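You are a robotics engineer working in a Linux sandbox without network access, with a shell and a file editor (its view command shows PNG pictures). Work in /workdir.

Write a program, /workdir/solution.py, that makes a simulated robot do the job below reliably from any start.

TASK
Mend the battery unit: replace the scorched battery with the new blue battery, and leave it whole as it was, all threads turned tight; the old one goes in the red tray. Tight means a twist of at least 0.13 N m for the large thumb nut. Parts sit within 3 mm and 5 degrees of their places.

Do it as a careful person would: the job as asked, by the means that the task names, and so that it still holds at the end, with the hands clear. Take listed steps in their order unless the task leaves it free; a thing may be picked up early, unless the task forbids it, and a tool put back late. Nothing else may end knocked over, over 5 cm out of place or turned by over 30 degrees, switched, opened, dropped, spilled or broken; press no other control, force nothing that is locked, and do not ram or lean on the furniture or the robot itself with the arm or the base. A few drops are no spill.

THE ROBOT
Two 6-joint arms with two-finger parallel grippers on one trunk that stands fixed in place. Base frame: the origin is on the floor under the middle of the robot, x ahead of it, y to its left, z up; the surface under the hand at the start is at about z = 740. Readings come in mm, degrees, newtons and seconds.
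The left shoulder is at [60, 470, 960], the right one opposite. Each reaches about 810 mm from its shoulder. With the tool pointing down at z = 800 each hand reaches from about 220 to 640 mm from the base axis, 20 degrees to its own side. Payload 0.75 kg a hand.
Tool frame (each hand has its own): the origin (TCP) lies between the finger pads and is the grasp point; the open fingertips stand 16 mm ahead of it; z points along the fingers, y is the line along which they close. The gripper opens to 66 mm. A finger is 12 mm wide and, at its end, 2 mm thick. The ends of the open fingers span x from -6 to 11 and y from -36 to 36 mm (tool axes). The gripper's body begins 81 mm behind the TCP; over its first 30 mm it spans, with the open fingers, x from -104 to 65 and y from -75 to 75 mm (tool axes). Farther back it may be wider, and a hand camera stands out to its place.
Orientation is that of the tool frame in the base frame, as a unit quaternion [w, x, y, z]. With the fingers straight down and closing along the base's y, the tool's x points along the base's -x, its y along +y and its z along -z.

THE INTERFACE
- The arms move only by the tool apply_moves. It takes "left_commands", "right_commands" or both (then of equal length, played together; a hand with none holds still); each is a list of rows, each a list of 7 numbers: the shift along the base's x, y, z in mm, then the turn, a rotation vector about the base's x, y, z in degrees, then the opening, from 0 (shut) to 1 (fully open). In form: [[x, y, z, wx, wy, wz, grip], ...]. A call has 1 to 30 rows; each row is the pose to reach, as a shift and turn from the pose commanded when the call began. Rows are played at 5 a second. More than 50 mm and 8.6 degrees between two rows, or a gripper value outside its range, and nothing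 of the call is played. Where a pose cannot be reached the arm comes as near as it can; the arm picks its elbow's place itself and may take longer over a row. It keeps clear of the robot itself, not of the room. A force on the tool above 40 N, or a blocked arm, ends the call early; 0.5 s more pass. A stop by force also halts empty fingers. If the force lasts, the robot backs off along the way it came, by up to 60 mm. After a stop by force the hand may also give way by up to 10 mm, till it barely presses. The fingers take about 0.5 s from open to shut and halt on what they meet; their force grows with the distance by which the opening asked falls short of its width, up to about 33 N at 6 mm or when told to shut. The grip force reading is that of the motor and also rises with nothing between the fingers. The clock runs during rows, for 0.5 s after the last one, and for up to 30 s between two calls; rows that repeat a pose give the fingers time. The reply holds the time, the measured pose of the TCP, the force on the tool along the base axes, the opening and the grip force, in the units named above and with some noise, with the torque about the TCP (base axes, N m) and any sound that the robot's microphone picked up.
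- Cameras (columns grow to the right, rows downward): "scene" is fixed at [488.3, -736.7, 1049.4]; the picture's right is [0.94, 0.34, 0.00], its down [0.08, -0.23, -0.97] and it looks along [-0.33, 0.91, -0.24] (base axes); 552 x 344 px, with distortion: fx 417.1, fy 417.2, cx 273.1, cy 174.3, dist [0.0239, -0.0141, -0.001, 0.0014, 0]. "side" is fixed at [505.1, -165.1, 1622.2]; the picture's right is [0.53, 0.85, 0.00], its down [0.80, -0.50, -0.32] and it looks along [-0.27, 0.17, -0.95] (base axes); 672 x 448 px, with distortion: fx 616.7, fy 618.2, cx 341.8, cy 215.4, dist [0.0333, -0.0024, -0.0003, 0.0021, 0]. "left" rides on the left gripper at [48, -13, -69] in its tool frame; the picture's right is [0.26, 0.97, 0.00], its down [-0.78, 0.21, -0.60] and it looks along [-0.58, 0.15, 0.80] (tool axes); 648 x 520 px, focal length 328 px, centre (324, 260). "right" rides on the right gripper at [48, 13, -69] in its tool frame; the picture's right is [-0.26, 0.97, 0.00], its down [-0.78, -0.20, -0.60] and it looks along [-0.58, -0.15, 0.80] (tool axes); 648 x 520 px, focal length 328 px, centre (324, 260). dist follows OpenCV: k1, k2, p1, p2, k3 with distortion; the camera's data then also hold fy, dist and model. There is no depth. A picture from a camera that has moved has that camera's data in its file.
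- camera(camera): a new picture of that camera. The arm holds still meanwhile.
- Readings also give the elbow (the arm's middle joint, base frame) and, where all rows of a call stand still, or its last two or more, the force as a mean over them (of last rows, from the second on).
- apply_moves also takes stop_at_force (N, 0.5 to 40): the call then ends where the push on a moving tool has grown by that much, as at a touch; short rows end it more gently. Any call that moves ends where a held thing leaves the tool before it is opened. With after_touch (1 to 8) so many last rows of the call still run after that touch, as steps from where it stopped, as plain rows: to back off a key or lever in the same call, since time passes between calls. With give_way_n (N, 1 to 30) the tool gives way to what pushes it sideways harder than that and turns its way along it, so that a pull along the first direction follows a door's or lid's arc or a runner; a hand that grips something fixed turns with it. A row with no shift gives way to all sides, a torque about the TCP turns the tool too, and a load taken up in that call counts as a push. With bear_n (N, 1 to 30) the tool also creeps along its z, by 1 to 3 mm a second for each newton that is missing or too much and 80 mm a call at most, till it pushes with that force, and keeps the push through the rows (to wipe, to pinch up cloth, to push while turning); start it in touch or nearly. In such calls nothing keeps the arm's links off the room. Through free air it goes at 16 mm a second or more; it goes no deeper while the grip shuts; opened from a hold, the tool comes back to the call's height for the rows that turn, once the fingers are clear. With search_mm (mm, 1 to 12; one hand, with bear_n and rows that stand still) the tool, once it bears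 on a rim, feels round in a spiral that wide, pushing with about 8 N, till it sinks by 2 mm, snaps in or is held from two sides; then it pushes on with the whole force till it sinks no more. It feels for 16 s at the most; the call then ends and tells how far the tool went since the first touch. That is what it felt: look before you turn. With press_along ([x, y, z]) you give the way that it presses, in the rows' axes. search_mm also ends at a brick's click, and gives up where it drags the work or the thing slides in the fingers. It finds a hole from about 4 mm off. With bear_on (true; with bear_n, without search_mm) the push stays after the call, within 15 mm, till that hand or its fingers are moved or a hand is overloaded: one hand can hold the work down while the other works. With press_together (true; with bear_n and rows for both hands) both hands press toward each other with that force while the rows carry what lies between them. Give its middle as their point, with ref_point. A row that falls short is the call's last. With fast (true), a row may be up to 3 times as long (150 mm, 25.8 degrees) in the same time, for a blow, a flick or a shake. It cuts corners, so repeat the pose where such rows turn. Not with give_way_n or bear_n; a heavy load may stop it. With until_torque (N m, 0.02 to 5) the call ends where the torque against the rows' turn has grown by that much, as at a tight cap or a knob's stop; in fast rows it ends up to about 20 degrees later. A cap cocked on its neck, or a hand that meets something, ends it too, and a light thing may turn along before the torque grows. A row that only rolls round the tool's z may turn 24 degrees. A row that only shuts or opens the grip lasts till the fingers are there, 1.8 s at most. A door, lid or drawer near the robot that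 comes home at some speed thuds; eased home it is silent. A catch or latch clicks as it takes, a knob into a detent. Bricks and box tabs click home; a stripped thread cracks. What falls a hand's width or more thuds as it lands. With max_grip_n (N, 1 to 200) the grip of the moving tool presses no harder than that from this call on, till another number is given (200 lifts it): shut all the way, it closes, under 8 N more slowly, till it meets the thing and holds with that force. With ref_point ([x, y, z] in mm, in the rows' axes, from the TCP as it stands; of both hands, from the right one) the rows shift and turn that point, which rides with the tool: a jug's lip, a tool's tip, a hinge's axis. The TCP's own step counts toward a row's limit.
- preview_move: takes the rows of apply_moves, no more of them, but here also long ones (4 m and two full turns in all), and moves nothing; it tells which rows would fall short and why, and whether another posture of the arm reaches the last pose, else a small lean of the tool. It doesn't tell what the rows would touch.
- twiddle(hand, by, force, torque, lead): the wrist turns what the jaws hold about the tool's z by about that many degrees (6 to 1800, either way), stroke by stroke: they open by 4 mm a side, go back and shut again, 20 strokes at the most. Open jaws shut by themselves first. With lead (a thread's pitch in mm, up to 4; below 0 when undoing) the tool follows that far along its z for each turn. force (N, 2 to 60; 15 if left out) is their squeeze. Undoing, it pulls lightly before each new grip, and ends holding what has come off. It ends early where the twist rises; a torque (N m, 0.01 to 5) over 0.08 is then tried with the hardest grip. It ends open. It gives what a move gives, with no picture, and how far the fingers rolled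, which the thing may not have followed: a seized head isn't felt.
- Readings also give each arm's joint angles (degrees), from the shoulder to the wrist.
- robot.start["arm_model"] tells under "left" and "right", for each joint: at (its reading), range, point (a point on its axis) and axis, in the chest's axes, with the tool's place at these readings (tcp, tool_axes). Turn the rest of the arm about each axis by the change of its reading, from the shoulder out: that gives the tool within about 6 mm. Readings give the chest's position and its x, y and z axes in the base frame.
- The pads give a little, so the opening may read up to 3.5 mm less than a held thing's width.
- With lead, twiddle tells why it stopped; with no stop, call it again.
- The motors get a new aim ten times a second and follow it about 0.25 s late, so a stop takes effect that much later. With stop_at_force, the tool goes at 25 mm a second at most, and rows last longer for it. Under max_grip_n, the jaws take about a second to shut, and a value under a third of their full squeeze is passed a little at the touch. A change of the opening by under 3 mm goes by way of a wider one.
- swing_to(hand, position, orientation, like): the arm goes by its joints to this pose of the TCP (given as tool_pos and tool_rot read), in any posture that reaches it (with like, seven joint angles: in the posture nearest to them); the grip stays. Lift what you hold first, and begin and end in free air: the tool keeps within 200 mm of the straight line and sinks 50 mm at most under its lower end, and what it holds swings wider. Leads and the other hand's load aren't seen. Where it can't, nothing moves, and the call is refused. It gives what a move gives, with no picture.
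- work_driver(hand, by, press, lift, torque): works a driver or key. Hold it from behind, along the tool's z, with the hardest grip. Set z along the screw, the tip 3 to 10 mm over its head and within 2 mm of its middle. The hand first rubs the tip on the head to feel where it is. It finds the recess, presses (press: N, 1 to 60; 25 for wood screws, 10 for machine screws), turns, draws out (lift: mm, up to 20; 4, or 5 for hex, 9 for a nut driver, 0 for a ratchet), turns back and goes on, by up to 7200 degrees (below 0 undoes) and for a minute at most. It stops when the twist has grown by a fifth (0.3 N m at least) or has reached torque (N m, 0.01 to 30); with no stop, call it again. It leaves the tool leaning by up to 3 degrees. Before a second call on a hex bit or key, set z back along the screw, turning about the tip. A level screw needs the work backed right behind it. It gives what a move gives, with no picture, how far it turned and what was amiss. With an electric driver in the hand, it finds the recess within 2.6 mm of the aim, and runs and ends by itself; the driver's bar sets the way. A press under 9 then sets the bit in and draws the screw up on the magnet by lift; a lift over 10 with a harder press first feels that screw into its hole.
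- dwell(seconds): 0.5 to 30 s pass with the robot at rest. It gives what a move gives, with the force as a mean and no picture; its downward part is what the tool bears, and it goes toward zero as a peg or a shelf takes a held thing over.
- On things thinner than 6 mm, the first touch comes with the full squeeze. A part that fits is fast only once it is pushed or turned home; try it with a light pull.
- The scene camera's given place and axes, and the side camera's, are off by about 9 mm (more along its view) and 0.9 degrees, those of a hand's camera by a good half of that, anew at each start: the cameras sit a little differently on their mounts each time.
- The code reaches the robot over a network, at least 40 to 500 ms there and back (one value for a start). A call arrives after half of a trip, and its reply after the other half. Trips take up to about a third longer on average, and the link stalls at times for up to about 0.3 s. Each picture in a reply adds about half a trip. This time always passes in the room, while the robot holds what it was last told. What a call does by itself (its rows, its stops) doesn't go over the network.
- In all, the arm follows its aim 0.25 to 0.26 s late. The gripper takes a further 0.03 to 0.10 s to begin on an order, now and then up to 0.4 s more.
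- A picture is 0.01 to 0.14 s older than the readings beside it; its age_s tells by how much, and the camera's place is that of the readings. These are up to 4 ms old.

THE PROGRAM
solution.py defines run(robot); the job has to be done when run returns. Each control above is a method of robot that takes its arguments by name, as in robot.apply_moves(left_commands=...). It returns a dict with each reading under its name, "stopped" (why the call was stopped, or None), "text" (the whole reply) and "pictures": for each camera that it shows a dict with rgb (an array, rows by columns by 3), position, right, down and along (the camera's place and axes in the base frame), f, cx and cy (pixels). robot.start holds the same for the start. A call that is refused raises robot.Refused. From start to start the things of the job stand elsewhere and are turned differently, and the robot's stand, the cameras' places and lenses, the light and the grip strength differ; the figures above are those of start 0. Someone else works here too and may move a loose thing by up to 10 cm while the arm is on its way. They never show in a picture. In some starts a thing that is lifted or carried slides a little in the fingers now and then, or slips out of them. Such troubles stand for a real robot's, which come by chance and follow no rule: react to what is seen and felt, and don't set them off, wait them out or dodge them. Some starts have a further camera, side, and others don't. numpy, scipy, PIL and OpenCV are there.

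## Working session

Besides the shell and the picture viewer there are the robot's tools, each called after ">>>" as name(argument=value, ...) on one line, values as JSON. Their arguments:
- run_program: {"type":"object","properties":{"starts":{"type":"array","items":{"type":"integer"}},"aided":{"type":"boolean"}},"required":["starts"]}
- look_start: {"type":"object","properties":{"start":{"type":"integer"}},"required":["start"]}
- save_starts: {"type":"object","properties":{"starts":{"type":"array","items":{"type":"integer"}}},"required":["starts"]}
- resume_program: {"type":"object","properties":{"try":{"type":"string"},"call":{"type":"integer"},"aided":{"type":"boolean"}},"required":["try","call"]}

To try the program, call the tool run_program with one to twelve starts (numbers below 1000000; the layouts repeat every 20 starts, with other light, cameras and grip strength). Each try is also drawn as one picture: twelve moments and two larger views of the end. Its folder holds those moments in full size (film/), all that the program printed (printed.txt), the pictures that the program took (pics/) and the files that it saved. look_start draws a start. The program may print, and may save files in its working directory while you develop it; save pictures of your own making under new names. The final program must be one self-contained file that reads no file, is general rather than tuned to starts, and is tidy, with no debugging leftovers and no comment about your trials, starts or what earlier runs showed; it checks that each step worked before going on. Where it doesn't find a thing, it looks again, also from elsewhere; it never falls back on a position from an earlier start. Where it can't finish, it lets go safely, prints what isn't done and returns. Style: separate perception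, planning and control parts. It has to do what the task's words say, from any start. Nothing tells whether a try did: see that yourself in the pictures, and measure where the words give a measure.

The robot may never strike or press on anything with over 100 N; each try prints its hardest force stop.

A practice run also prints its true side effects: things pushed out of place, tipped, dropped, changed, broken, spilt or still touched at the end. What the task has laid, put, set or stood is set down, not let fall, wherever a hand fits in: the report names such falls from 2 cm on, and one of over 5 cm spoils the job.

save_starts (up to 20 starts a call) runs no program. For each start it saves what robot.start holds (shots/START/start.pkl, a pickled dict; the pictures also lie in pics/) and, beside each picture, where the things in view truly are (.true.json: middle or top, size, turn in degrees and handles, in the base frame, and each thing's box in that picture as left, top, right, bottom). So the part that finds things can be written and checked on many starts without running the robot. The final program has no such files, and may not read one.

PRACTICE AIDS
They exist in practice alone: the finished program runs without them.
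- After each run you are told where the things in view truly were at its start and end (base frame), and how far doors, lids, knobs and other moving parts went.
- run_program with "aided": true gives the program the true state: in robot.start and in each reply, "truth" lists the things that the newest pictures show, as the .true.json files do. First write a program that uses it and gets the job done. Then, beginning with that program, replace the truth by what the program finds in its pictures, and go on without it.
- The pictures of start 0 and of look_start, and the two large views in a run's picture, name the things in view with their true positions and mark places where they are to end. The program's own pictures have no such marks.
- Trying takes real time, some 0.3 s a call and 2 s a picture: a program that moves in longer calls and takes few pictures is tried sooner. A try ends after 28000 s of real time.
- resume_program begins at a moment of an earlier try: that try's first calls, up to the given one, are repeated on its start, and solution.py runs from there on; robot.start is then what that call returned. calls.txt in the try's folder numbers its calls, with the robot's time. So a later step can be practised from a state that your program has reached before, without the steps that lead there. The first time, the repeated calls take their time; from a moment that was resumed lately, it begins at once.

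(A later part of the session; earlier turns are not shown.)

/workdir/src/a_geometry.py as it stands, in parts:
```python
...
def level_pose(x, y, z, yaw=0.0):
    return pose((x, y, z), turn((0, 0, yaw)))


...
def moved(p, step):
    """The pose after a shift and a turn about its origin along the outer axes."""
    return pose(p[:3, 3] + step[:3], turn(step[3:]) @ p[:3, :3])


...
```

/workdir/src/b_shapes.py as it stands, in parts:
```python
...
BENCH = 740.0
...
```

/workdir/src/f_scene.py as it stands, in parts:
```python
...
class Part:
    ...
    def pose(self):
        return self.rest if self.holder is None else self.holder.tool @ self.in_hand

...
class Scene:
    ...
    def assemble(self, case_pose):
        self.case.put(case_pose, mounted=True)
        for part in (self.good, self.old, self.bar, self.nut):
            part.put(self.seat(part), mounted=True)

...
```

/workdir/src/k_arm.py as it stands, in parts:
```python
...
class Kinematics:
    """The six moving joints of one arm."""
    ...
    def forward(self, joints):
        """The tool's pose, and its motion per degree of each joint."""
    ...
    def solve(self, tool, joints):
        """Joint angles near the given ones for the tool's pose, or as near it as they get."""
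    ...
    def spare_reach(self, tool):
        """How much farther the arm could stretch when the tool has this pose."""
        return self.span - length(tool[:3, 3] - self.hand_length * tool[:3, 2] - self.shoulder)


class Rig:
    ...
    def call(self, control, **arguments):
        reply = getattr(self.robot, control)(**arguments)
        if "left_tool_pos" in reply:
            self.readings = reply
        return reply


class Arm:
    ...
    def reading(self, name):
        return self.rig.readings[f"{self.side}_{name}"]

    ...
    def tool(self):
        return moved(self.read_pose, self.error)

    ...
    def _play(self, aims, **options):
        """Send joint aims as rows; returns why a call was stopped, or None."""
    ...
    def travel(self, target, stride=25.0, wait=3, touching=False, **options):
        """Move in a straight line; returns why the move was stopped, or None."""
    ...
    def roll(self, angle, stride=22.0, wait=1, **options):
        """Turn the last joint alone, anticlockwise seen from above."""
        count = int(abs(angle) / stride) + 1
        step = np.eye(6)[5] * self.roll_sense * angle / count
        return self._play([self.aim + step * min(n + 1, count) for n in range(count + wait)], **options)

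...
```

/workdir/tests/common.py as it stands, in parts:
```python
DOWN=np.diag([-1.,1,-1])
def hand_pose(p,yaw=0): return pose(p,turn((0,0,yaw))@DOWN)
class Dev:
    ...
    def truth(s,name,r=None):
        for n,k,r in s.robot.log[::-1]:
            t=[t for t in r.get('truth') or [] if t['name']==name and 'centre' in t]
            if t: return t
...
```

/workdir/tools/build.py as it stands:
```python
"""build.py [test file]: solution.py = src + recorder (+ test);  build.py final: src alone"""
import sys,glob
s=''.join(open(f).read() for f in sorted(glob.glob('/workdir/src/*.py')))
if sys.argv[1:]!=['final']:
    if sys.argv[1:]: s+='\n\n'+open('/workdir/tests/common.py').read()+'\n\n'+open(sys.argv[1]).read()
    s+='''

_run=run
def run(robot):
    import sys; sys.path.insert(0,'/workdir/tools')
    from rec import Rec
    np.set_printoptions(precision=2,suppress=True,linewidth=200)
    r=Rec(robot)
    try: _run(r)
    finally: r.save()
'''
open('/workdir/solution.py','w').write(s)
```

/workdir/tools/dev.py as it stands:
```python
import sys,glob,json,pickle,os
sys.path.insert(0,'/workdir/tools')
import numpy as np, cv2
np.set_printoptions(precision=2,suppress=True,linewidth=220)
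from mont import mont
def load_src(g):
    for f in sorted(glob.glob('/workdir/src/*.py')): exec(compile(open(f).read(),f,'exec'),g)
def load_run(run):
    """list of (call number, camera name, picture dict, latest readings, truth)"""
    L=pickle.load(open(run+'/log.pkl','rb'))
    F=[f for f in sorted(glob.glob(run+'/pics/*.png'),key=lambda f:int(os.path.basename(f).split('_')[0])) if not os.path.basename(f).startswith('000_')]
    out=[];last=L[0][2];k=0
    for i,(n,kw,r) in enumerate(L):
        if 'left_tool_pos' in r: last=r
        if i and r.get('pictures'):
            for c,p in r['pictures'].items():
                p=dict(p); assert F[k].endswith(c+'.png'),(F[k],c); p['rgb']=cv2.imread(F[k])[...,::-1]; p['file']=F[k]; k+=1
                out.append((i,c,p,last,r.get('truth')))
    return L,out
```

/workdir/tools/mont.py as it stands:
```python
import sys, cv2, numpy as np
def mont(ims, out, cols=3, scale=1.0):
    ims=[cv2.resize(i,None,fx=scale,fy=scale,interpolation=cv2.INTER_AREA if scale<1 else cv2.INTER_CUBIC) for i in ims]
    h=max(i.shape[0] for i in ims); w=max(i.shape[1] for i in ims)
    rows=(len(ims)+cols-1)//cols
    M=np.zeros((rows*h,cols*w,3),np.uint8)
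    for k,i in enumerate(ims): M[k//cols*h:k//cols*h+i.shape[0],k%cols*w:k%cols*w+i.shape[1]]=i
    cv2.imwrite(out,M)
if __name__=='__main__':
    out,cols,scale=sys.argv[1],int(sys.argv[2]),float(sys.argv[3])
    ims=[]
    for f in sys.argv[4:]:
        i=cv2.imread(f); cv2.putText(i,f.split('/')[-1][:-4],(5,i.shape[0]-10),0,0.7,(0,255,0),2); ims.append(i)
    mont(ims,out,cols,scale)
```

```bash
cd /workdir && head -82 runs/014_start0/printed.txt | cut -c1-150; python3 tools/mont.py view/a.jpg 3 0.75 $(ls runs/014_start0/pics/*.png | sed -n '10,15p')
```

```text
mount [-3.54 -1.2   1.69 -0.2   0.1   0.21] 0.9895833333333334 95
look 0.96 457 err [-1.07 -0.91 -0.76  0.19 -0.17 -2.76] tool-case [-20.77  -1.11 160.94] case [415.  10.] 0.0
look 0.93 393 err [-1.07 -0.91 -1.28  0.01 -0.42 -2.76] tool-case [ 1.13 -0.81 78.02] case [413.8   9.5] 0.0
nut 0.73 [ 0.07  0.03 -0.56] call 6
    truth [([415.0, 10.0, 789.0], -90.0, 0), ([415.0, 10.0, 765.0], -90.0, 0)]
    down pos [ 0.53 -0.51 16.08] roll -150 lead [-0.2  -1.19  1.56  0.46 -1.73] gap 44.1 
    at pos [ 0.43 -0.11 13.38] roll -150 lead [-0.16 -0.99  1.    0.33 -1.2 ] gap 44.1 
    shut pos [ 0.03 -0.11 12.78] roll -150 lead [-0.16 -1.09  0.9   0.23 -1.1 ] gap 21.3 
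    rolled pos [-0.17  0.89 13.28] roll 168 lead [-0.03 -1.92  0.52  0.27 -1.18] gap 21.3 
    up pos [ 0.63 -1.11 29.88] roll 168 lead [-0.22 -2.65  0.92  0.51 -0.97] gap 44.3 
    back pos [ 2.33 -0.91 37.38] roll -150 lead [-0.02 -2.05  1.32  0.21 -1.57] gap 44.3 
look 0.94 365 err [-1.07 -0.91 -1.21  0.13 -0.4  -2.76] tool-case [ 2.68 -1.59 85.89] case [413.45  10.19] 0.2
nut 0.75 [ 0.03  0.   -0.12] call 15
    truth [([415.0, 11.0, 790.0], -135.0, 0), ([415.0, 11.0, 765.0], -90.0, 0)]
    down pos [ 1.68 -0.59 16.81] roll -150 lead [ 0.15 -1.04  1.17  0.08 -1.23] gap 44.3 
    at pos [ 0.98 -2.19 17.41] roll -150 lead [ 0.02 -2.5   1.67 -0.03 -1.79] gap 44.3 
    shut pos [ 1.88 -1.39 17.61] roll -150 lead [ 0.02 -2.5   1.67  0.17 -1.79] gap 21.3 
    rolled pos [ 0.48 -1.89 18.31] roll 168 lead [-0.11 -1.39 -0.36  0.27 -0.31] gap 21.3 
    up pos [ 0.98 -1.09 29.31] roll 168 lead [-0.17 -2.9   1.43  0.41 -1.24] gap 44.3 
    back pos [ 2.98 -0.79 40.41] roll -150 lead [ 0.03 -1.8   1.43  0.31 -1.64] gap 44.3 
look 0.95 373 err [-1.07 -0.91 -0.99  0.13 -0.2  -2.76] tool-case [ 3.59 -0.34 89.51] case [412.83   9.73] 0.6
nut 0.77 [0.04 0.01 0.16] call 27
    truth [([414.0, 10.0, 790.0], 180.0, 0), ([414.0, 10.0, 765.0], -90.0, 0)]
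    down pos [ 0.29  0.66 12.85] roll -150 lead [ 0.17 -1.17  0.81  0.01 -1.2 ] gap 44.3 
    at pos [ 0.29  0.66 12.85] roll -150 lead [ 0.17 -1.17  0.81  0.01 -1.2 ] gap 44.3 
    shut pos [ 0.09  0.36 12.85] roll -150 lead [ 0.07 -1.17  0.91  0.01 -1.2 ] gap 21.3 
    rolled pos [-0.11  1.56 13.65] roll 168 lead [ 0.02 -1.78  0.33  0.35 -1.15] gap 21.3 
    up pos [ 0.59 -0.24 28.65] roll 168 lead [-0.03 -2.8   0.76  0.3  -1.17] gap 44.3 
    back pos [ 1.09 -1.84 37.45] roll -150 lead [-0.03 -1.8   0.46  0.   -0.97] gap 44.3 
look 0.94 353 err [-1.07 -0.91 -0.9   0.1  -0.25 -2.76] tool-case [ 1.68 -2.94 86.7 ] case [412.24  10.84] 0.8
nut 0.73 [0.02 0.04 0.91] call 35
    truth [([414.0, 11.0, 791.0], 136.0, 0), ([414.0, 11.0, 765.0], -89.0, 0)]
    down pos [ 1.58 -0.84 15.39] roll -150 lead [ 0.02 -1.12  1.32 -0.06 -1.3 ] gap 44.3 
    at pos [ 0.88 -0.44 14.29] roll -150 lead [ 0.02 -1.38  1.57  0.3  -1.27] gap 44.3 
    shut pos [ 0.58 -0.14 14.09] roll -150 lead [ 0.02 -1.38  1.47  0.2  -1.27] gap 21.3 
    rolled pos [ 0.18  0.36 14.79] roll 168 lead [-0.07 -1.62  0.16  0.51 -0.77] gap 21.3 
    up pos [ 2.28 -2.04 30.09] roll 168 lead [-0.08 -3.02  1.55  0.34 -1.23] gap 44.3 
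    back pos [ 3.08 -3.84 42.39] roll -150 lead [ 0.02 -1.82  1.55  0.04 -1.53] gap 44.3 
look 0.94 360 err [-1.07 -0.91 -1.    0.16 -0.31 -2.76] tool-case [ 3.7  -3.99 92.2 ] case [411.63  10.98] 1.2
nut 0.71 [0.03 0.01 1.6 ] call 45
    truth [([413.0, 12.0, 792.0], 91.0, 0), ([413.0, 12.0, 765.0], -89.0, 0)]
    down pos [ 0.3  -0.59 15.5 ] roll -150 lead [ 0.01 -0.83  0.92  0.08 -1.19] gap 44.3 
    at pos [ 0.3  -0.49 14.2 ] roll -150 lead [ 0.01 -0.76  0.75  0.08 -0.96] gap 44.3 
    shut pos [ 0.5   0.01 13.6 ] roll -150 lead [ 0.11 -1.06  1.15  0.08 -1.26] gap 21.3 
    rolled pos [ 0.3   0.61 14.2 ] roll 168 lead [-0.07 -1.35 -0.12  0.42 -0.52] gap 21.3 
    up pos [ 0.3   0.11 28.3 ] roll 168 lead [-0.14 -2.34  0.15  0.42 -0.73] gap 44.3 
    back pos [ 2.4  -3.09 39.7 ] roll -150 lead [ 0.06 -1.74  1.15  0.02 -1.33] gap 44.3 
look 0.93 356 err [-1.07 -0.91 -1.    0.14 -0.24 -2.76] tool-case [ 2.62 -3.79 90.3 ] case [411.41  11.68] 1.0
nut 0.73 [ 0.02 -0.02  2.4 ] call 54
    truth [([413.0, 12.0, 792.0], 46.0, 0), ([413.0, 12.0, 765.0], -89.0, 0)]
    down pos [ 0.32 -1.89 16.2 ] roll -150 lead [ 0.01 -0.99  1.39 -0.05 -1.33] gap 44.3 
    at pos [-0.58  0.41 12.9 ] roll -150 lead [ 0.01 -1.25  1.55 -0.09 -1.48] gap 44.3 
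    shut pos [-0.68  0.51 12.5 ] roll -150 lead [ 0.01 -1.25  1.45  0.01 -1.38] gap 21.5 
    rolled pos [-1.08  1.91 13.  ] roll 167 lead [ 0.01 -1.35 -0.05  0.39 -0.69] gap 21.3 
    up pos [-0.78  0.41 25.8 ] roll 168 lead [-0.26 -2.62  0.19  0.33 -0.75] gap 44.3 
    back pos [ 2.62 -0.69 37.5 ] roll -150 lead [ 0.04 -1.92  0.99  0.13 -1.35] gap 44.3 
look 0.93 353 err [-1.07 -0.91 -1.06  0.16 -0.27 -2.76] tool-case [ 3.49 -1.45 88.84] case [410.54  12.44] 1.0
nut 0.71 [-0.   -0.04  3.17] call 64
    truth [([412.0, 13.0, 793.0], 0.0, 0), ([412.0, 13.0, 765.0], -89.0, 0)]
    down pos [ 1.19  1.65 12.27] roll -150 lead [ 0.18 -1.12  1.09  0.2  -1.45] gap 44.3 
    at pos [ 1.09 -0.15 14.17] roll -150 lead [ 0.15 -1.39  1.42  0.36 -1.67] gap 44.3 
    shut pos [ 1.09 -0.35 14.17] roll -150 lead [ 0.15 -1.39  1.42  0.16 -1.67] gap 21.3 
    rolled pos [ 1.09 -1.05 17.27] roll 168 lead [-0.07 -1.41  0.56  0.34 -0.99] gap 21.3 
    up pos [ 1.19 -0.85 27.67] roll 168 lead [-0.08 -2.65  0.64  0.07 -0.66] gap 44.3 
    back pos [ 2.79 -1.45 37.17] roll -150 lead [ 0.02 -1.85  0.74  0.17 -1.06] gap 44.3 
look 0.92 351 err [-1.07 -0.91 -1.07  0.11 -0.33 -2.76] tool-case [ 2.77 -1.57 89.33] case [410.56  12.56] 0.9
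nut 0.73 [0.02 0.09 3.92] call 73
    truth [([412.0, 13.0, 794.0], -44.0, 0), ([412.0, 13.0, 765.0], -89.0, 0)]
    down pos [ 0.07  1.33 13.11] roll -150 lead [ 0.1  -0.86  0.76  0.29 -1.16] gap 44.3 
    at pos [-0.83  0.53 12.91] roll -150 lead [ 0.1  -1.22  0.79  0.15 -1.35] gap 44.3 
    shut pos [-0.73 -0.17 12.91] roll -150 lead [ 0.1  -1.12  0.69  0.15 -1.15] gap 21.3 
    rolled pos [-0.53 -0.97 17.71] roll 168 lead [-0.07 -1.35  0.75  0.36 -1.25] gap 21.3 
    up pos [-0.23 -0.87 27.41] roll 168 lead [-0.2  -2.4  -0.12  0.35 -0.37] gap 44.3 
    back pos [ 2.17 -2.07 37.51] roll -150 lead [-0.1  -1.8   0.78  0.25 -1.07] gap 44.3 
look 0.95 365 err [-1.07 -0.91 -0.94  0.09 -0.27 -2.76] tool-case [ 2.07 -1.79 90.56] case [410.65  12.28] 0.8
nut 0.73 [ 0.02 -0.11  4.13] call 82
    truth [([412.0, 12.0, 794.0], -88.0, 0), ([412.0, 13.0, 765.0], -89.0, 0)]
    down pos [-1.23 -0.49 14.23] roll -150 lead [ 0.01 -0.84  0.92  0.1  -1.34] gap 44.3 
    at pos [-0.73 -0.79 14.33] roll -150 lead [-0.01 -1.3   1.05 -0.12 -1.31] gap 44.3 
    shut pos [ 0.67 -0.09 14.33] roll -150 lead [ 0.19 -1.3   1.05  0.08 -1.31] gap 21.3 
    rolled pos [ 2.47 -1.39 21.53] roll 168 lead [-0.01 -1.    0.73  0.27 -1.18] gap 21.3 
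    up pos [ 0.67 -0.39 29.23] roll 168 lead [-0.12 -2.34  0.25  0.45 -0.87] gap 44.3 
```

View /workdir/view/a.jpg

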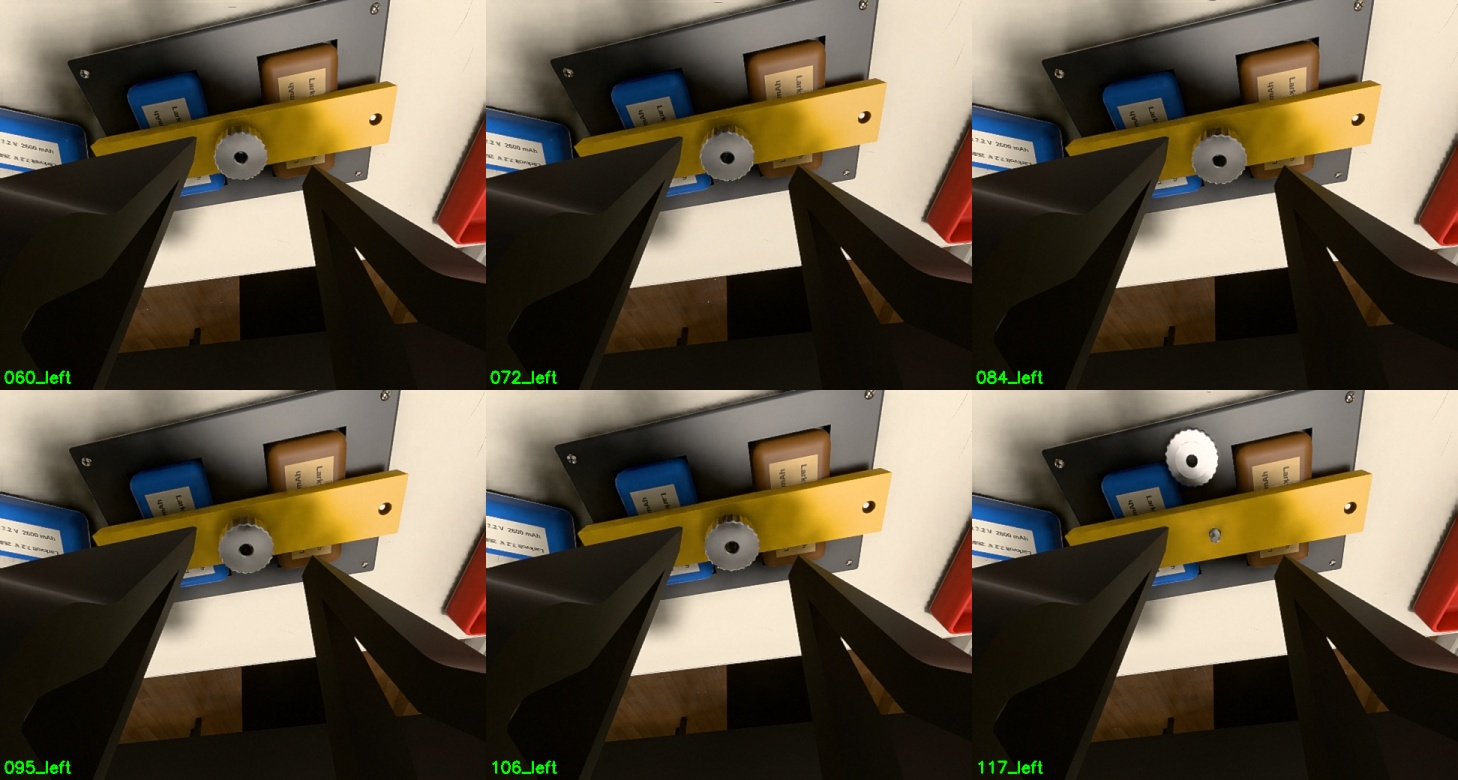

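```bash
cd /workdir && cat > tools/lead.py <<'E'
from dev import *
load_src(globals())
run,h=sys.argv[1:3]
L=pickle.load(open(run+'/log.pkl','rb')); S=L[0][2]; k=Kinematics(S,h)
J=lambda r:np.array(r[h+'_joint angles'])[k.moving]
q0=J(S); P=k.forward(q0+[0,-.62,-.23,0,0,0])[0]
for i,(n,kw,r) in enumerate(L):
    if h+'_tool_pos' not in r or not i: continue
    if not(n=='apply_moves' and h+'_commands' in kw): continue
    a0=k.solve(P,q0); P=moved(P,np.array(kw[h+'_commands'][-1][:6])); rows=len(kw[h+'_commands'])
    q=J(r); a=k.solve(P,q); f=k.forward(q)[0]
    if int(sys.argv[3])<=i<int(sys.argv[4]): print(i,'%2d'%rows,'daim',(a-a0)[[1,2,4]],'dq',(q-q0)[[1,2,4]],'lead',(a-q)[[1,2,4]],'fk-read',f[:3,3]-r[h+'_tool_pos'],'gap',r[h+'_finger_gap'],'F',r[h+'_wrist_force'])
    q0=q
E
python3 tools/lead.py runs/014_start0 left 0 56; python3 -c "
import pickle;S=pickle.load(open('runs/014_start0/log.pkl','rb'))[0][2];print(S['arm_model']['left'])"
```

```text
2 12 daim [ 30.15 -37.4    5.93] dq [ 29.5 -36.3   5.2] lead [ 0.03 -1.33  0.73] fk-read [-0.33 -0.08  0.48] gap 65.9 F [-11.5, 16.5, -2.8]
4 30 daim [ 6.33  1.66 -8.11] dq [ 7.4 -0.7 -5.7] lead [-1.04  1.03 -1.68] fk-read [0.51 0.01 0.46] gap 44.1 F [-9.3, 9.9, 2.5]
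5  9 daim [ 1.12 -0.36 -0.7 ] dq [ 1.2  0.  -1.4] lead [-1.11  0.66 -0.98] fk-read [0.25 0.23 0.07] gap 44.1 F [6.3, -7.9, 1.5]
7  9 daim [ 1.12  1.1  -1.75] dq [ 1.2  0.2 -1. ] lead [-1.19  1.56 -1.73] fk-read [0.27 0.08 0.33] gap 44.1 F [1.3, -2.1, 2.6]
8  5 daim [ 0.2  -0.07  0.03] dq [ 0.   0.5 -0.5] lead [-0.99  1.   -1.2 ] fk-read [-0.2  -0.14  0.46] gap 44.1 F [3.4, -4.9, 3.1]
9  1 daim [-0.  0. -0.] dq [ 0.1  0.1 -0.1] lead [-1.09  0.9  -1.1 ] fk-read [-0.3  -0.05 -0.46] gap 21.3 F [-6.0, 6.1, 3.0]
10  2 daim [-0.62 -0.88  0.63] dq [ 0.4 -0.8  0.9] lead [-2.12  0.82 -1.38] fk-read [ 0.4   0.68 -0.5 ] gap 21.3 F [-14.1, 19.2, -6.4]
11 16 daim [ 0. -0.  0.] dq [-0.2  0.3 -0.2] lead [-1.92  0.52 -1.18] fk-read [-0.3  -0.23 -0.41] gap 21.3 F [-15.8, 20.9, -4.4]
12  1 daim [ 0. -0.  0.] dq [ 0.  -0.9  0.3] lead [-1.92  1.42 -1.48] fk-read [-0.12  0.24 -0.31] gap 44.3 F [7.4, -10.5, 0.8]
13  5 daim [-2.54  0.7   0.61] dq [-1.8  1.2  0.1] lead [-2.65  0.92 -0.97] fk-read [ 0.1   0.21 -0.28] gap 44.3 F [10.9, -12.9, -5.1]
14 16 daim [-0.  0. -0.] dq [-0.6 -0.4  0.6] lead [-2.05  1.32 -1.57] fk-read [-0.14 -0.23  0.39] gap 44.3 F [0.7, -1.1, -1.3]
16 10 daim [ 2.31  1.35 -2.07] dq [ 1.3  1.5 -2.4] lead [-1.04  1.17 -1.23] fk-read [-0.03 -0.08 -0.35] gap 44.3 F [3.3, -4.8, 2.4]
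17  5 daim [ 0.26 -0.07  0.24] dq [0.  0.2 0. ] lead [-0.78  0.9  -0.99] fk-read [ 0.02  0.23 -0.38] gap 44.3 F [1.2, 0.1, 2.4]
18  5 daim [ 0.19  0.   -0.03] dq [ 0.5 -0.1  0.1] lead [-1.09  1.   -1.12] fk-read [ 0.43 -0.1   0.39] gap 44.3 F [-6.6, 8.0, 2.3]
19  5 daim [-1.77  0.   -0.  ] dq [ 0.  -0.1  0.3] lead [-2.86  1.1  -1.42] fk-read [0.14 0.25 0.1 ] gap 44.3 F [2.2, -2.7, -5.1]
20  5 daim [ 0.26 -0.53  0.03] dq [-0.1 -1.1  0.4] lead [-2.5   1.67 -1.79] fk-read [ 0.25 -0.16  0.64] gap 44.3 F [-0.8, 1.3, -2.9]
21  1 daim [-0.  0. -0.] dq [0. 0. 0.] lead [-2.5   1.67 -1.79] fk-read [-0.11 -0.54  0.44] gap 21.3 F [0.6, 0.0, 0.0]
22  2 daim [ 0.71 -1.33  1.09] dq [ 0.1 -0.1  0.2] lead [-1.89  0.44 -0.91] fk-read [-0.32 -0.13 -0.06] gap 21.3 F [-14.6, 19.9, 0.1]
23 16 daim [-0.  0. -0.] dq [-0.5  0.8 -0.6] lead [-1.39 -0.36 -0.31] fk-read [0.34 0.1  0.2 ] gap 21.3 F [-5.9, 8.1, -0.4]
24  1 daim [ 0. -0.  0.] dq [ 0.  -0.4  0.2] lead [-1.39  0.04 -0.51] fk-read [0.77 0.15 0.66] gap 44.3 F [-7.3, 10.3, -2.0]
25  4 daim [-2.31  1.18  0.57] dq [-0.8 -0.2  1.3] lead [-2.9   1.43 -1.24] fk-read [0.3  0.35 0.42] gap 44.3 F [10.2, -13.2, -4.1]
26 16 daim [ 0. -0.  0.] dq [-1.1  0.   0.4] lead [-1.8   1.43 -1.64] fk-read [0.38 0.12 0.49] gap 44.3 F [-9.2, 12.7, -1.1]
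28 11 daim [ 2.43  1.28 -2.35] dq [ 1.8  1.9 -2.8] lead [-1.17  0.81 -1.2 ] fk-read [ 0.17  0.35 -0.05] gap 44.3 F [-12.7, 16.0, 0.6]
29  1 daim [ 0. -0.  0.] dq [ 0.  -0.1  0. ] lead [-1.17  0.91 -1.2 ] fk-read [-0.15 -0.33  0.46] gap 21.3 F [-11.8, 15.9, 1.0]
30  2 daim [-0.71 -0.48  0.35] dq [0.  0.  0.2] lead [-1.88  0.43 -1.05] fk-read [-0.28 -0.08  0.46] gap 21.3 F [6.1, -5.9, -3.3]
31 16 daim [ 0. -0.  0.] dq [-0.1  0.1  0.1] lead [-1.78  0.33 -1.15] fk-read [-0.18 -0.12  0.17] gap 21.3 F [-16.0, 20.2, -6.2]
32  1 daim [ 0. -0.  0.] dq [ 0.  -0.1  0. ] lead [-1.78  0.43 -1.15] fk-read [-0.07  0.21 -0.22] gap 44.3 F [-5.4, 6.7, -0.9]
33  5 daim [-2.12 -0.37  1.28] dq [-1.1 -0.7  1.3] lead [-2.8   0.76 -1.17] fk-read [ 0.01 -0.04  0.41] gap 44.3 F [1.9, -1.7, -6.2]
34 16 daim [-0.  0. -0.] dq [-1.   0.3 -0.2] lead [-1.8   0.46 -0.97] fk-read [-0.21 -0.49  0.21] gap 44.3 F [-3.5, 6.4, -2.1]
36 10 daim [ 2.39  1.56 -1.93] dq [ 1.7  0.7 -1.6] lead [-1.12  1.32 -1.3 ] fk-read [ 0.16 -0.15  0.79] gap 44.3 F [-1.4, 0.4, 2.4]
37  5 daim [-0.26  0.27  0.03] dq [0.  0.2 0. ] lead [-1.38  1.39 -1.27] fk-read [-0.2   0.08  0.46] gap 44.3 F [7.0, -7.7, 1.6]
38  5 daim [0.   0.19 0.  ] dq [0. 0. 0.] lead [-1.38  1.57 -1.27] fk-read [ 0.03 -0.03  0.86] gap 44.3 F [4.4, -5.1, 1.2]
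39  1 daim [-0.  0. -0.] dq [0.  0.1 0. ] lead [-1.38  1.47 -1.27] fk-read [-0.22 -0.18  0.55] gap 21.3 F [5.4, -5.1, 3.4]
40  2 daim [-0.54 -0.81  0.3 ] dq [ 0.4 -0.8  0.7] lead [-2.32  1.46 -1.67] fk-read [-0.14 -0.19  0.51] gap 21.3 F [-13.9, 19.2, -6.2]
41 16 daim [-0.  0. -0.] dq [-0.7  1.3 -0.9] lead [-1.62  0.16 -0.77] fk-read [-0.03  0.18  0.32] gap 21.3 F [-11.9, 15.9, -5.5]
42  1 daim [ 0. -0.  0.] dq [ 0.  -0.4  0. ] lead [-1.62  0.56 -0.77] fk-read [ 0.39 -0.17  0.27] gap 44.3 F [-7.8, 10.9, -1.5]
43  5 daim [-1.8  -0.71  1.54] dq [-0.4 -1.7  2. ] lead [-3.02  1.55 -1.23] fk-read [-0.01 -0.17 -0.14] gap 44.3 F [15.6, -20.9, -2.6]
44 16 daim [ 0. -0.  0.] dq [-1.2  0.   0.3] lead [-1.82  1.55 -1.53] fk-read [ 0.26  0.22 -0.24] gap 44.3 F [-9.5, 11.6, -1.0]
46 11 daim [ 2.3   1.77 -2.26] dq [ 1.3  2.4 -2.6] lead [-0.83  0.92 -1.19] fk-read [-0.3  -0.23  0.31] gap 44.3 F [3.1, -3.8, 3.7]
47  5 daim [ 0.17 -0.07  0.03] dq [ 0.1  0.1 -0.2] lead [-0.76  0.75 -0.96] fk-read [-0.32 -0.31  0.09] gap 44.3 F [0.2, -0.7, 2.3]
48  1 daim [ 0. -0.  0.] dq [ 0.3 -0.4  0.3] lead [-1.06  1.15 -1.26] fk-read [ 0.27 -0.18 -0.29] gap 21.3 F [-11.2, 14.5, 3.1]
49  2 daim [-0.79 -0.48  0.24] dq [0.  0.  0.1] lead [-1.85  0.68 -1.12] fk-read [ 0.06  0.09 -0.29] gap 21.3 F [1.1, -1.5, -3.6]
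50 16 daim [-0.  0. -0.] dq [-0.5  0.8 -0.6] lead [-1.35 -0.12 -0.52] fk-read [ 0.1  -0.28  0.07] gap 21.3 F [2.0, -1.9, -1.3]
51  1 daim [-0.  0. -0.] dq [0. 0. 0.] lead [-1.35 -0.12 -0.52] fk-read [-0.   -0.18  0.07] gap 44.3 F [2.2, -1.8, -0.9]
52  5 daim [-1.9  -0.83  1.79] dq [-0.9 -1.1  2. ] lead [-2.34  0.15 -0.73] fk-read [-0.24 -0.46  0.68] gap 44.3 F [-0.7, 1.0, -6.5]
53 16 daim [-0.  0. -0.] dq [-0.6 -1.   0.6] lead [-1.74  1.15 -1.33] fk-read [0.45 0.19 0.54] gap 44.3 F [-3.9, 5.7, -1.5]
55 11 daim [ 2.26  1.74 -2.1 ] dq [ 1.5  1.5 -2.1] lead [-0.99  1.39 -1.33] fk-read [-0.14 -0.14  0.34] gap 44.3 F [3.0, -3.5, 4.0]
{'at': [43.9, 20.16, 0.0, 77.94, 0.13, 82.88, 43.55], 'range': [[-175.0, 175.0], [-104.0, 70.0], [0.0, 0.0], [2.0, 178.0], [-175.0, 175.0], [-105.0, 126.0], [-175.0, 175.0]], 'point': [[60.0, 470.0, -48.0], [60.0, 470.0, 0.0], [60.0, 470.0, 0.0], [174.8, 359.6, 261.1], [317.5, 222.3, 233.0], [388.8, 153.6, 218.9], [387.4, 154.7, 114.1]], 'axis': [[0.0, 0.0, -1.0], [0.6934, 0.7206, 0.0], [0.0, 0.0, 0.0], [0.6934, 0.7206, 0.0], [-0.7134, 0.6864, 0.1408], [0.6931, 0.7208, -0.0022], [0.0138, -0.0102, 0.9999]], 'slides': [False, False, False, False, False, False, False], 'tcp': [386.1, 155.7, 19.2], 'tool_axes': [[-0.9999, 0.0049, 0.013], [0.005, 0.9999, 0.0102], [-0.013, 0.0102, -0.9999]]}
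```

```bash
cd /workdir && cat > tests/t6.py <<'E'
def run(robot):
    d=Dev(robot); sc=d.scene
    c=d.truth('battery unit case')[0]['centre']; sc.assemble(level_pose(c[0],c[1],BENCH))
    n=sc.nut.pose[:3,3]
    h=max(d.A,key=lambda h:d.A[h].kinematics.spare_reach(pose(n,DOWN))); a=d.a=d.A[h]; o=d.A['left' if h=='right' else 'right']
    def q(tag): print('   ',tag,'pos',a.tool[:3,3]-n,'roll %.0f'%a.roll_angle,'lead',(a.aim-a.joints),'t',d.rig.readings['time_s'],(d.rig.readings['stopped'] or '')[:90])
    for b in (o,a):
        t=hand_pose((320,250*(1 if b.side=='left' else -1),1000))
        r=d.rig.call('swing_to',hand=b.side,position=t[:3,3].tolist(),orientation=[0,0,1,0],like=b.reading('joint angles'))
        b.aim=b.kinematics.solve(t,b.joints); b.lead=np.clip(b.aim-b.joints-b.sag,-b.TRAIL,b.TRAIL)
    print(r['text'][:200]); q('swing')
    a.grip=44/66
    yaw=-205 if h=='left' else -25
    a.travel(hand_pose(n+(0,0,60))); q('over')
    a._play([a.aim]*5); q('wait')
    a.travel(hand_pose(n+(0,0,60),yaw)); q('turned')
    for i in range(3):
        for k in range(4): a.roll(60 if h=='right' else 78); q('roll')
        a.roll(-240 if h=='right' else -312); q('back')
        a._play([a.aim]*5); q('wait')
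        a.travel(hand_pose(n+(0,0,45),yaw),5); q('down')
        a._play([a.aim]*5); q('wait')
        a.travel(hand_pose(n+(0,0,60),yaw),5); q('up')
        a._play([a.aim]*5); q('wait')
E
python3 tools/build.py tests/t6.py
```

```text
(no output)
```

>>> run_program(starts=[0,4], aided=true)

```text
start 0: the program ran to its end; ended at 82 s after 36 calls; force stops 0; side effects: none; picture: runs/015_start0/film.png
truly, at the start (base frame, mm): blue battery middle [415.0, 44.0, 763.0], turned -90.0 degrees; blue battery middle [423.0, 148.0, 749.0], turned -24.0 degrees; yellow clamp bar middle [415.0, 10.0, 778.0], turned -90.0 degrees; large thumb nut middle [415.0, 10.0, 789.0], turned -90.0 degrees; scorched battery middle [415.0, -24.0, 763.0], turned -90.0 degrees; red tray top [347.0, -196.0, 744.0], turned -94.0 degrees; battery unit case middle [415.0, 10.0, 765.0], turned -90.0 degrees; insulating tape middle [545.0, 90.0, 749.0], turned -90.0 degrees; small screw middle [599.0, 179.0, 756.0], turned 70.0 degrees; small screw middle [611.0, 222.0, 756.0], turned -24.0 degrees; steel parts dish middle [620.0, 200.0, 761.0], turned -90.0 degrees; small screw middle [631.0, 190.0, 756.0], turned 23.0 degrees; red tray middle [347.0, -196.0, 753.0], turned -94.0 degrees; tester's TEST key middle [574.0, 357.0, 764.0], slid to -0.0 (shut 0.0, open 2.0); cell tester's contact clip middle [565.0, 383.0, 770.0], turned to -0.0 degrees (shut 0.0, open 100.0); cell tester middle [595.0, 380.0, 754.0], turned -96.0 degrees
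truly, at the end (base frame, mm): blue battery middle [415.0, 44.0, 763.0], turned -90.0 degrees; blue battery middle [423.0, 148.0, 749.0], turned -24.0 degrees; yellow clamp bar middle [415.0, 10.0, 778.0], turned -90.0 degrees; large thumb nut middle [415.0, 10.0, 789.0], turned -90.0 degrees; scorched battery middle [415.0, -24.0, 763.0], turned -90.0 degrees; red tray top [347.0, -196.0, 744.0], turned -94.0 degrees; battery unit case middle [415.0, 10.0, 765.0], turned -90.0 degrees; insulating tape middle [545.0, 90.0, 749.0], turned -90.0 degrees; red tray middle [347.0, -196.0, 753.0], turned -94.0 degrees; parts bin middle [640.0, -50.0, 802.0], turned -90.0 degrees; small screw middle [599.0, 179.0, 756.0], turned 70.0 degrees; steel parts dish middle [620.0, 200.0, 761.0], turned -90.0 degrees; small screw middle [631.0, 190.0, 756.0], turned 23.0 degrees; red plug middle [451.0, -360.0, 746.0], turned -90.0 degrees; red lead middle [365.0, -410.0, 743.0]; small screw middle [611.0, 222.0, 756.0], turned -24.0 degrees
truly, parts that move: tester's TEST key slides from 0 (shut) to 2 (open) mm: -0 at the start, -0 to -0 on the way, -0 at the end; cell tester's contact clip turns from 0 (shut) to 100 (open) degrees: -0 at the start, -0 to -0 on the way, -0 at the end
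5.9] roll 81 lead [ 0.02 -1.   -0.61  0.05  0.16  0.08] t 23.5 
    roll pos [-0.1 -0.5 58.5] roll 159 lead [ 0.02 -1.   -0.01  0.05 -0.24  0.18] t 25.2 
    back pos [ 0.2 -0.9 60.1] roll -152 lead [ 0.02 -1.1   0.39  0.05 -0.64 -0.42] t 29.2 
    wait pos [ 0.3 -1.  60.2] roll -152 lead [ 0.02 -1.1   0.49  0.05 -0.64 -0.42] t 30.9 
    down pos [ 0.  -0.3 47.5] roll -153 lead [ 0.   -2.12 -0.21 -0.04 -0.17  0.23] t 33.5 
    wait pos [ 0.1 -0.2 47.8] roll -153 lead [ 0.   -2.12 -0.21 -0.04 -0.17  0.23] t 35.3 
    up pos [ 0.7 -0.5 59.6] roll -153 lead [-0.02 -2.3  -0.83 -0.07  0.51  0.21] t 37.6 
    wait pos [ 1.1 -0.9 60.6] roll -153 lead [-0.02 -2.2  -0.83 -0.07  0.51  0.21] t 39.3 
    roll pos [ 1.5 -0.6 64.3] roll -75 lead [-0.02 -2.1  -0.33  0.03 -0.09  0.31] t 41.0 
    roll pos [ 1.5 -1.  65.4] roll 3 lead [-0.02 -2.1  -0.23  0.03 -0.19  0.31] t 42.8 
    roll pos [ 1.6 -0.7 66. ] roll 81 lead [-0.02 -2.   -0.23  0.03 -0.19  0.21] t 44.5 
    roll pos [ 1.8 -0.8 65.6] roll 159 lead [ 0.08 -1.9  -0.43 -0.07  0.01  0.71] t 46.2 
    back pos [ 1.8 -0.5 65.8] roll -152 lead [ 0.08 -1.8  -0.53 -0.07  0.11 -0.29] t 50.2 
    wait pos [ 1.9 -0.7 66.5] roll -152 lead [ 0.08 -1.8  -0.53 -0.07  0.11 -0.29] t 51.9 
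    down pos [ 0.4  0.1 47.3] roll -152 lead [ 0.17 -0.31 -0.58 -0.07  0.2  -0.12] t 54.6 
    wait pos [ 0.3  0.1 46.9] roll -152 lead [ 0.17 -0.31 -0.58 -0.07  0.2  -0.12] t 56.4 
    up pos [-1.2 -2.  60.7] roll -152 lead [-0.13 -2.25 -0.84  0.03  0.52 -0.33] t 58.7 
    wait pos [-1.  -2.1 61.7] roll -152 lead [-0.13 -2.15 -0.84  0.03  0.42 -0.33] t 60.4 
    roll pos [-1.4 -1.4 63.5] roll -75 lead [-0.03 -2.05 -0.74 -0.07  0.12  0.27] t 62.2 
    roll pos [-1.1 -1.3 64. ] roll 3 lead [-0.03 -1.95 -0.74  0.03  0.12 -0.03] t 63.9 
    roll pos [ 0.2 -2.6 67.8] roll 81 lead [-0.03 -1.95 -0.14  0.03 -0.18  0.27] t 65.6 
    roll pos [-0.7 -2.3 65.9] roll 159 lead [-0.03 -1.85 -0.54 -0.07  0.12  0.37] t 67.3 
    back pos [-0.4 -2.3 66.9] roll -153 lead [-0.03 -1.85 -0.54 -0.07  0.02 -0.03] t 71.3 
    wait pos [-0.4 -2.4 67.6] roll -153 lead [-0.03 -1.75 -0.44 -0.07  0.02 -0.03] t 73.0 
    down pos [ 0.8  0.1 46.9] roll -153 lead [ 0.   -0.57 -0.11 -0.07 -0.17  0.08] t 75.8 
    wait pos [ 0.8  0.2 46.6] roll -153 lead [ 0.   -0.67 -0.11 -0.07 -0.17  0.08] t 77.5 
    up pos [ 0.2 -0.7 59.4] roll -153 lead [ 0.1  -2.86  0.6   0.03 -0.58  0.23] t 79.8 
    wait pos [ 0.2 -1.  60.4] roll -153 lead [ 0.1  -2.86  0.6   0.03 -0.58  0.23] t 81.5

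start 4: the program ran to its end; ended at 65 s after 35 calls; force stops 0; side effects: none; picture: runs/015_start4/film.png
truly, at the start (base frame, mm): blue battery middle [465.0, -6.0, 763.0], turned -90.0 degrees; blue battery middle [481.0, 212.0, 749.0], turned -57.0 degrees; yellow clamp bar middle [465.0, -40.0, 778.0], turned -90.0 degrees; large thumb nut middle [465.0, -40.0, 789.0], turned -90.0 degrees; scorched battery middle [465.0, -74.0, 763.0], turned -90.0 degrees; red tray top [470.0, -200.0, 744.0], turned -102.0 degrees; red tray middle [470.0, -200.0, 753.0], turned -102.0 degrees; battery unit case middle [465.0, -40.0, 765.0], turned -90.0 degrees; red plug middle [501.0, -410.0, 746.0], turned -90.0 degrees; red lead middle [415.0, -460.0, 743.0]; parts bin middle [690.0, -100.0, 802.0], turned -90.0 degrees; pencil middle [685.0, -245.0, 744.0], turned 8.0 degrees; insulating tape middle [595.0, 40.0, 749.0], turned -90.0 degrees; red plug middle [501.0, -510.0, 746.0], turned -90.0 degrees; steel parts dish middle [670.0, 150.0, 761.0], turned -90.0 degrees
truly, at the end (base frame, mm): blue battery middle [465.0, -6.0, 763.0], turned -90.0 degrees; blue battery middle [481.0, 212.0, 749.0], turned -57.0 degrees; yellow clamp bar middle [465.0, -40.0, 778.0], turned -90.0 degrees; large thumb nut middle [465.0, -40.0, 789.0], turned -90.0 degrees; scorched battery middle [465.0, -74.0, 763.0], turned -90.0 degrees; red tray top [470.0, -200.0, 744.0], turned -102.0 degrees; battery unit case middle [465.0, -40.0, 765.0], turned -90.0 degrees; insulating tape middle [595.0, 40.0, 749.0], turned -90.0 degrees; red tray middle [470.0, -200.0, 753.0], turned -102.0 degrees; parts bin middle [690.0, -100.0, 802.0], turned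 -90.0 degrees; used adapter board middle [745.0, -85.0, 748.0], turned -104.0 degrees; steel parts dish middle [670.0, 150.0, 761.0], turned -90.0 degrees; pencil middle [685.0, -245.0, 744.0], turned 8.0 degrees; used adapter board middle [778.0, -120.0, 748.0], turned -82.0 degrees; cell tester's contact clip middle [615.0, 333.0, 770.0], turned to -0.0 degrees (shut 0.0, open 100.0); red plug middle [501.0, -410.0, 746.0], turned -90.0 degrees
truly, parts that move: cell tester's contact clip turns from 0 (shut) to 100 (open) degrees: -0 at the start, -0 to -0 on the way, -0 at the end; tester's TEST key slides from 0 (shut) to 2 (open) mm: -0 at the start, -0 to -0 on the way, -0 at the end
 [ 0.1  1.  58.4] roll 108 lead [ 0.1  -1.19  0.12  0.02 -0.27 -0.18] t 15.1 
    roll pos [ 0.3  0.9 56.6] roll 168 lead [ 0.1  -1.59  0.62 -0.08 -0.47 -0.18] t 16.5 
    back pos [-1.  -1.2 50.4] roll -72 lead [ 0.1  -1.59 -0.58  0.22 -0.07  0.32] t 19.5 
    wait pos [-0.6 -0.6 52.8] roll -72 lead [ 0.1  -1.59 -0.28  0.22 -0.17  0.32] t 21.1 
    down pos [-0.1  0.7 45.7] roll -72 lead [ 0.1  -2.09 -0.39  0.1   0.02  0.28] t 23.1 
    wait pos [-0.2  0.7 46. ] roll -72 lead [ 0.1  -2.09 -0.49  0.1   0.02  0.28] t 24.6 
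    up pos [ 0.2  1.1 64.1] roll -72 lead [ 0.1  -2.04 -0.33  0.06 -0.17  0.32] t 26.8 
    wait pos [ 0.2  1.2 64.5] roll -72 lead [ 0.1  -2.04 -0.23  0.06 -0.17  0.32] t 28.4 
    roll pos [ 0.5  1.4 65.6] roll -12 lead [-0.   -1.84 -0.53  0.06  0.03 -0.28] t 29.8 
    roll pos [-0.2  1.  61.9] roll 48 lead [-0.   -1.84 -1.03  0.06  0.43 -0.28] t 31.2 
    roll pos [ 0.1  1.2 66. ] roll 108 lead [-0.   -1.74 -0.63  0.06  0.03  0.02] t 32.6 
    roll pos [ 0.1  1.5 65.6] roll 168 lead [-0.   -1.74 -0.53 -0.04  0.13 -0.08] t 34.0 
    back pos [ 0.3  1.4 64.9] roll -72 lead [-0.   -1.74 -0.73  0.06  0.33  0.22] t 36.9 
    wait pos [ 0.3  1.4 65.1] roll -72 lead [-0.   -1.74 -0.83  0.06  0.33  0.22] t 38.5 
    down pos [-1.2 -0.2 41.1] roll -72 lead [-0.   -0.58 -0.62  0.12 -0.02  0.05] t 41.1 
    wait pos [-1.2 -0.1 41.1] roll -72 lead [-0.   -0.68 -0.52  0.12 -0.02  0.05] t 42.7 
    up pos [-0.1  1.9 65.2] roll -72 lead [-0.18 -2.03 -0.23  0.05 -0.26 -0.06] t 45.1 
    wait pos [ 0.2  2.  65.6] roll -72 lead [-0.18 -1.93 -0.13  0.05 -0.26 -0.06] t 46.7 
    roll pos [ 0.2  1.7 63.5] roll -12 lead [-0.18 -2.03 -0.53  0.05  0.04 -0.26] t 48.1 
    roll pos [-0.1  1.6 64.8] roll 48 lead [-0.18 -1.83 -0.63  0.05 -0.06 -0.46] t 49.5 
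    roll pos [ 0.8  2.4 65.2] roll 108 lead [-0.18 -1.93 -0.43  0.05  0.14 -0.36] t 50.9 
    roll pos [ 1.1  2.7 68.7] roll 168 lead [-0.08 -1.83  0.07  0.05 -0.26 -0.16] t 52.3 
    back pos [ 0.7  1.9 65.7] roll -72 lead [-0.08 -1.83 -0.43  0.05  0.04  0.04] t 55.3 
    wait pos [ 0.6  1.8 64.4] roll -72 lead [-0.08 -1.73 -0.73  0.05  0.24  0.04] t 56.9 
    down pos [-0.3 -0.2 44.8] roll -72 lead [-0.04 -0.21 -0.67  0.04  0.09 -0.09] t 59.3 
    wait pos [-0.4 -0.3 44.4] roll -72 lead [-0.04 -0.31 -0.67  0.04  0.09 -0.09] t 60.9 
    up pos [ 0.   0.7 60. ] roll -72 lead [-0.02 -2.03 -0.92 -0.05  0.3  -0.15] t 63.3 
    wait pos [ 0.3  0.5 60.6] roll -72 lead [-0.02 -1.93 -0.82 -0.05  0.3  -0.15] t 64.9
```

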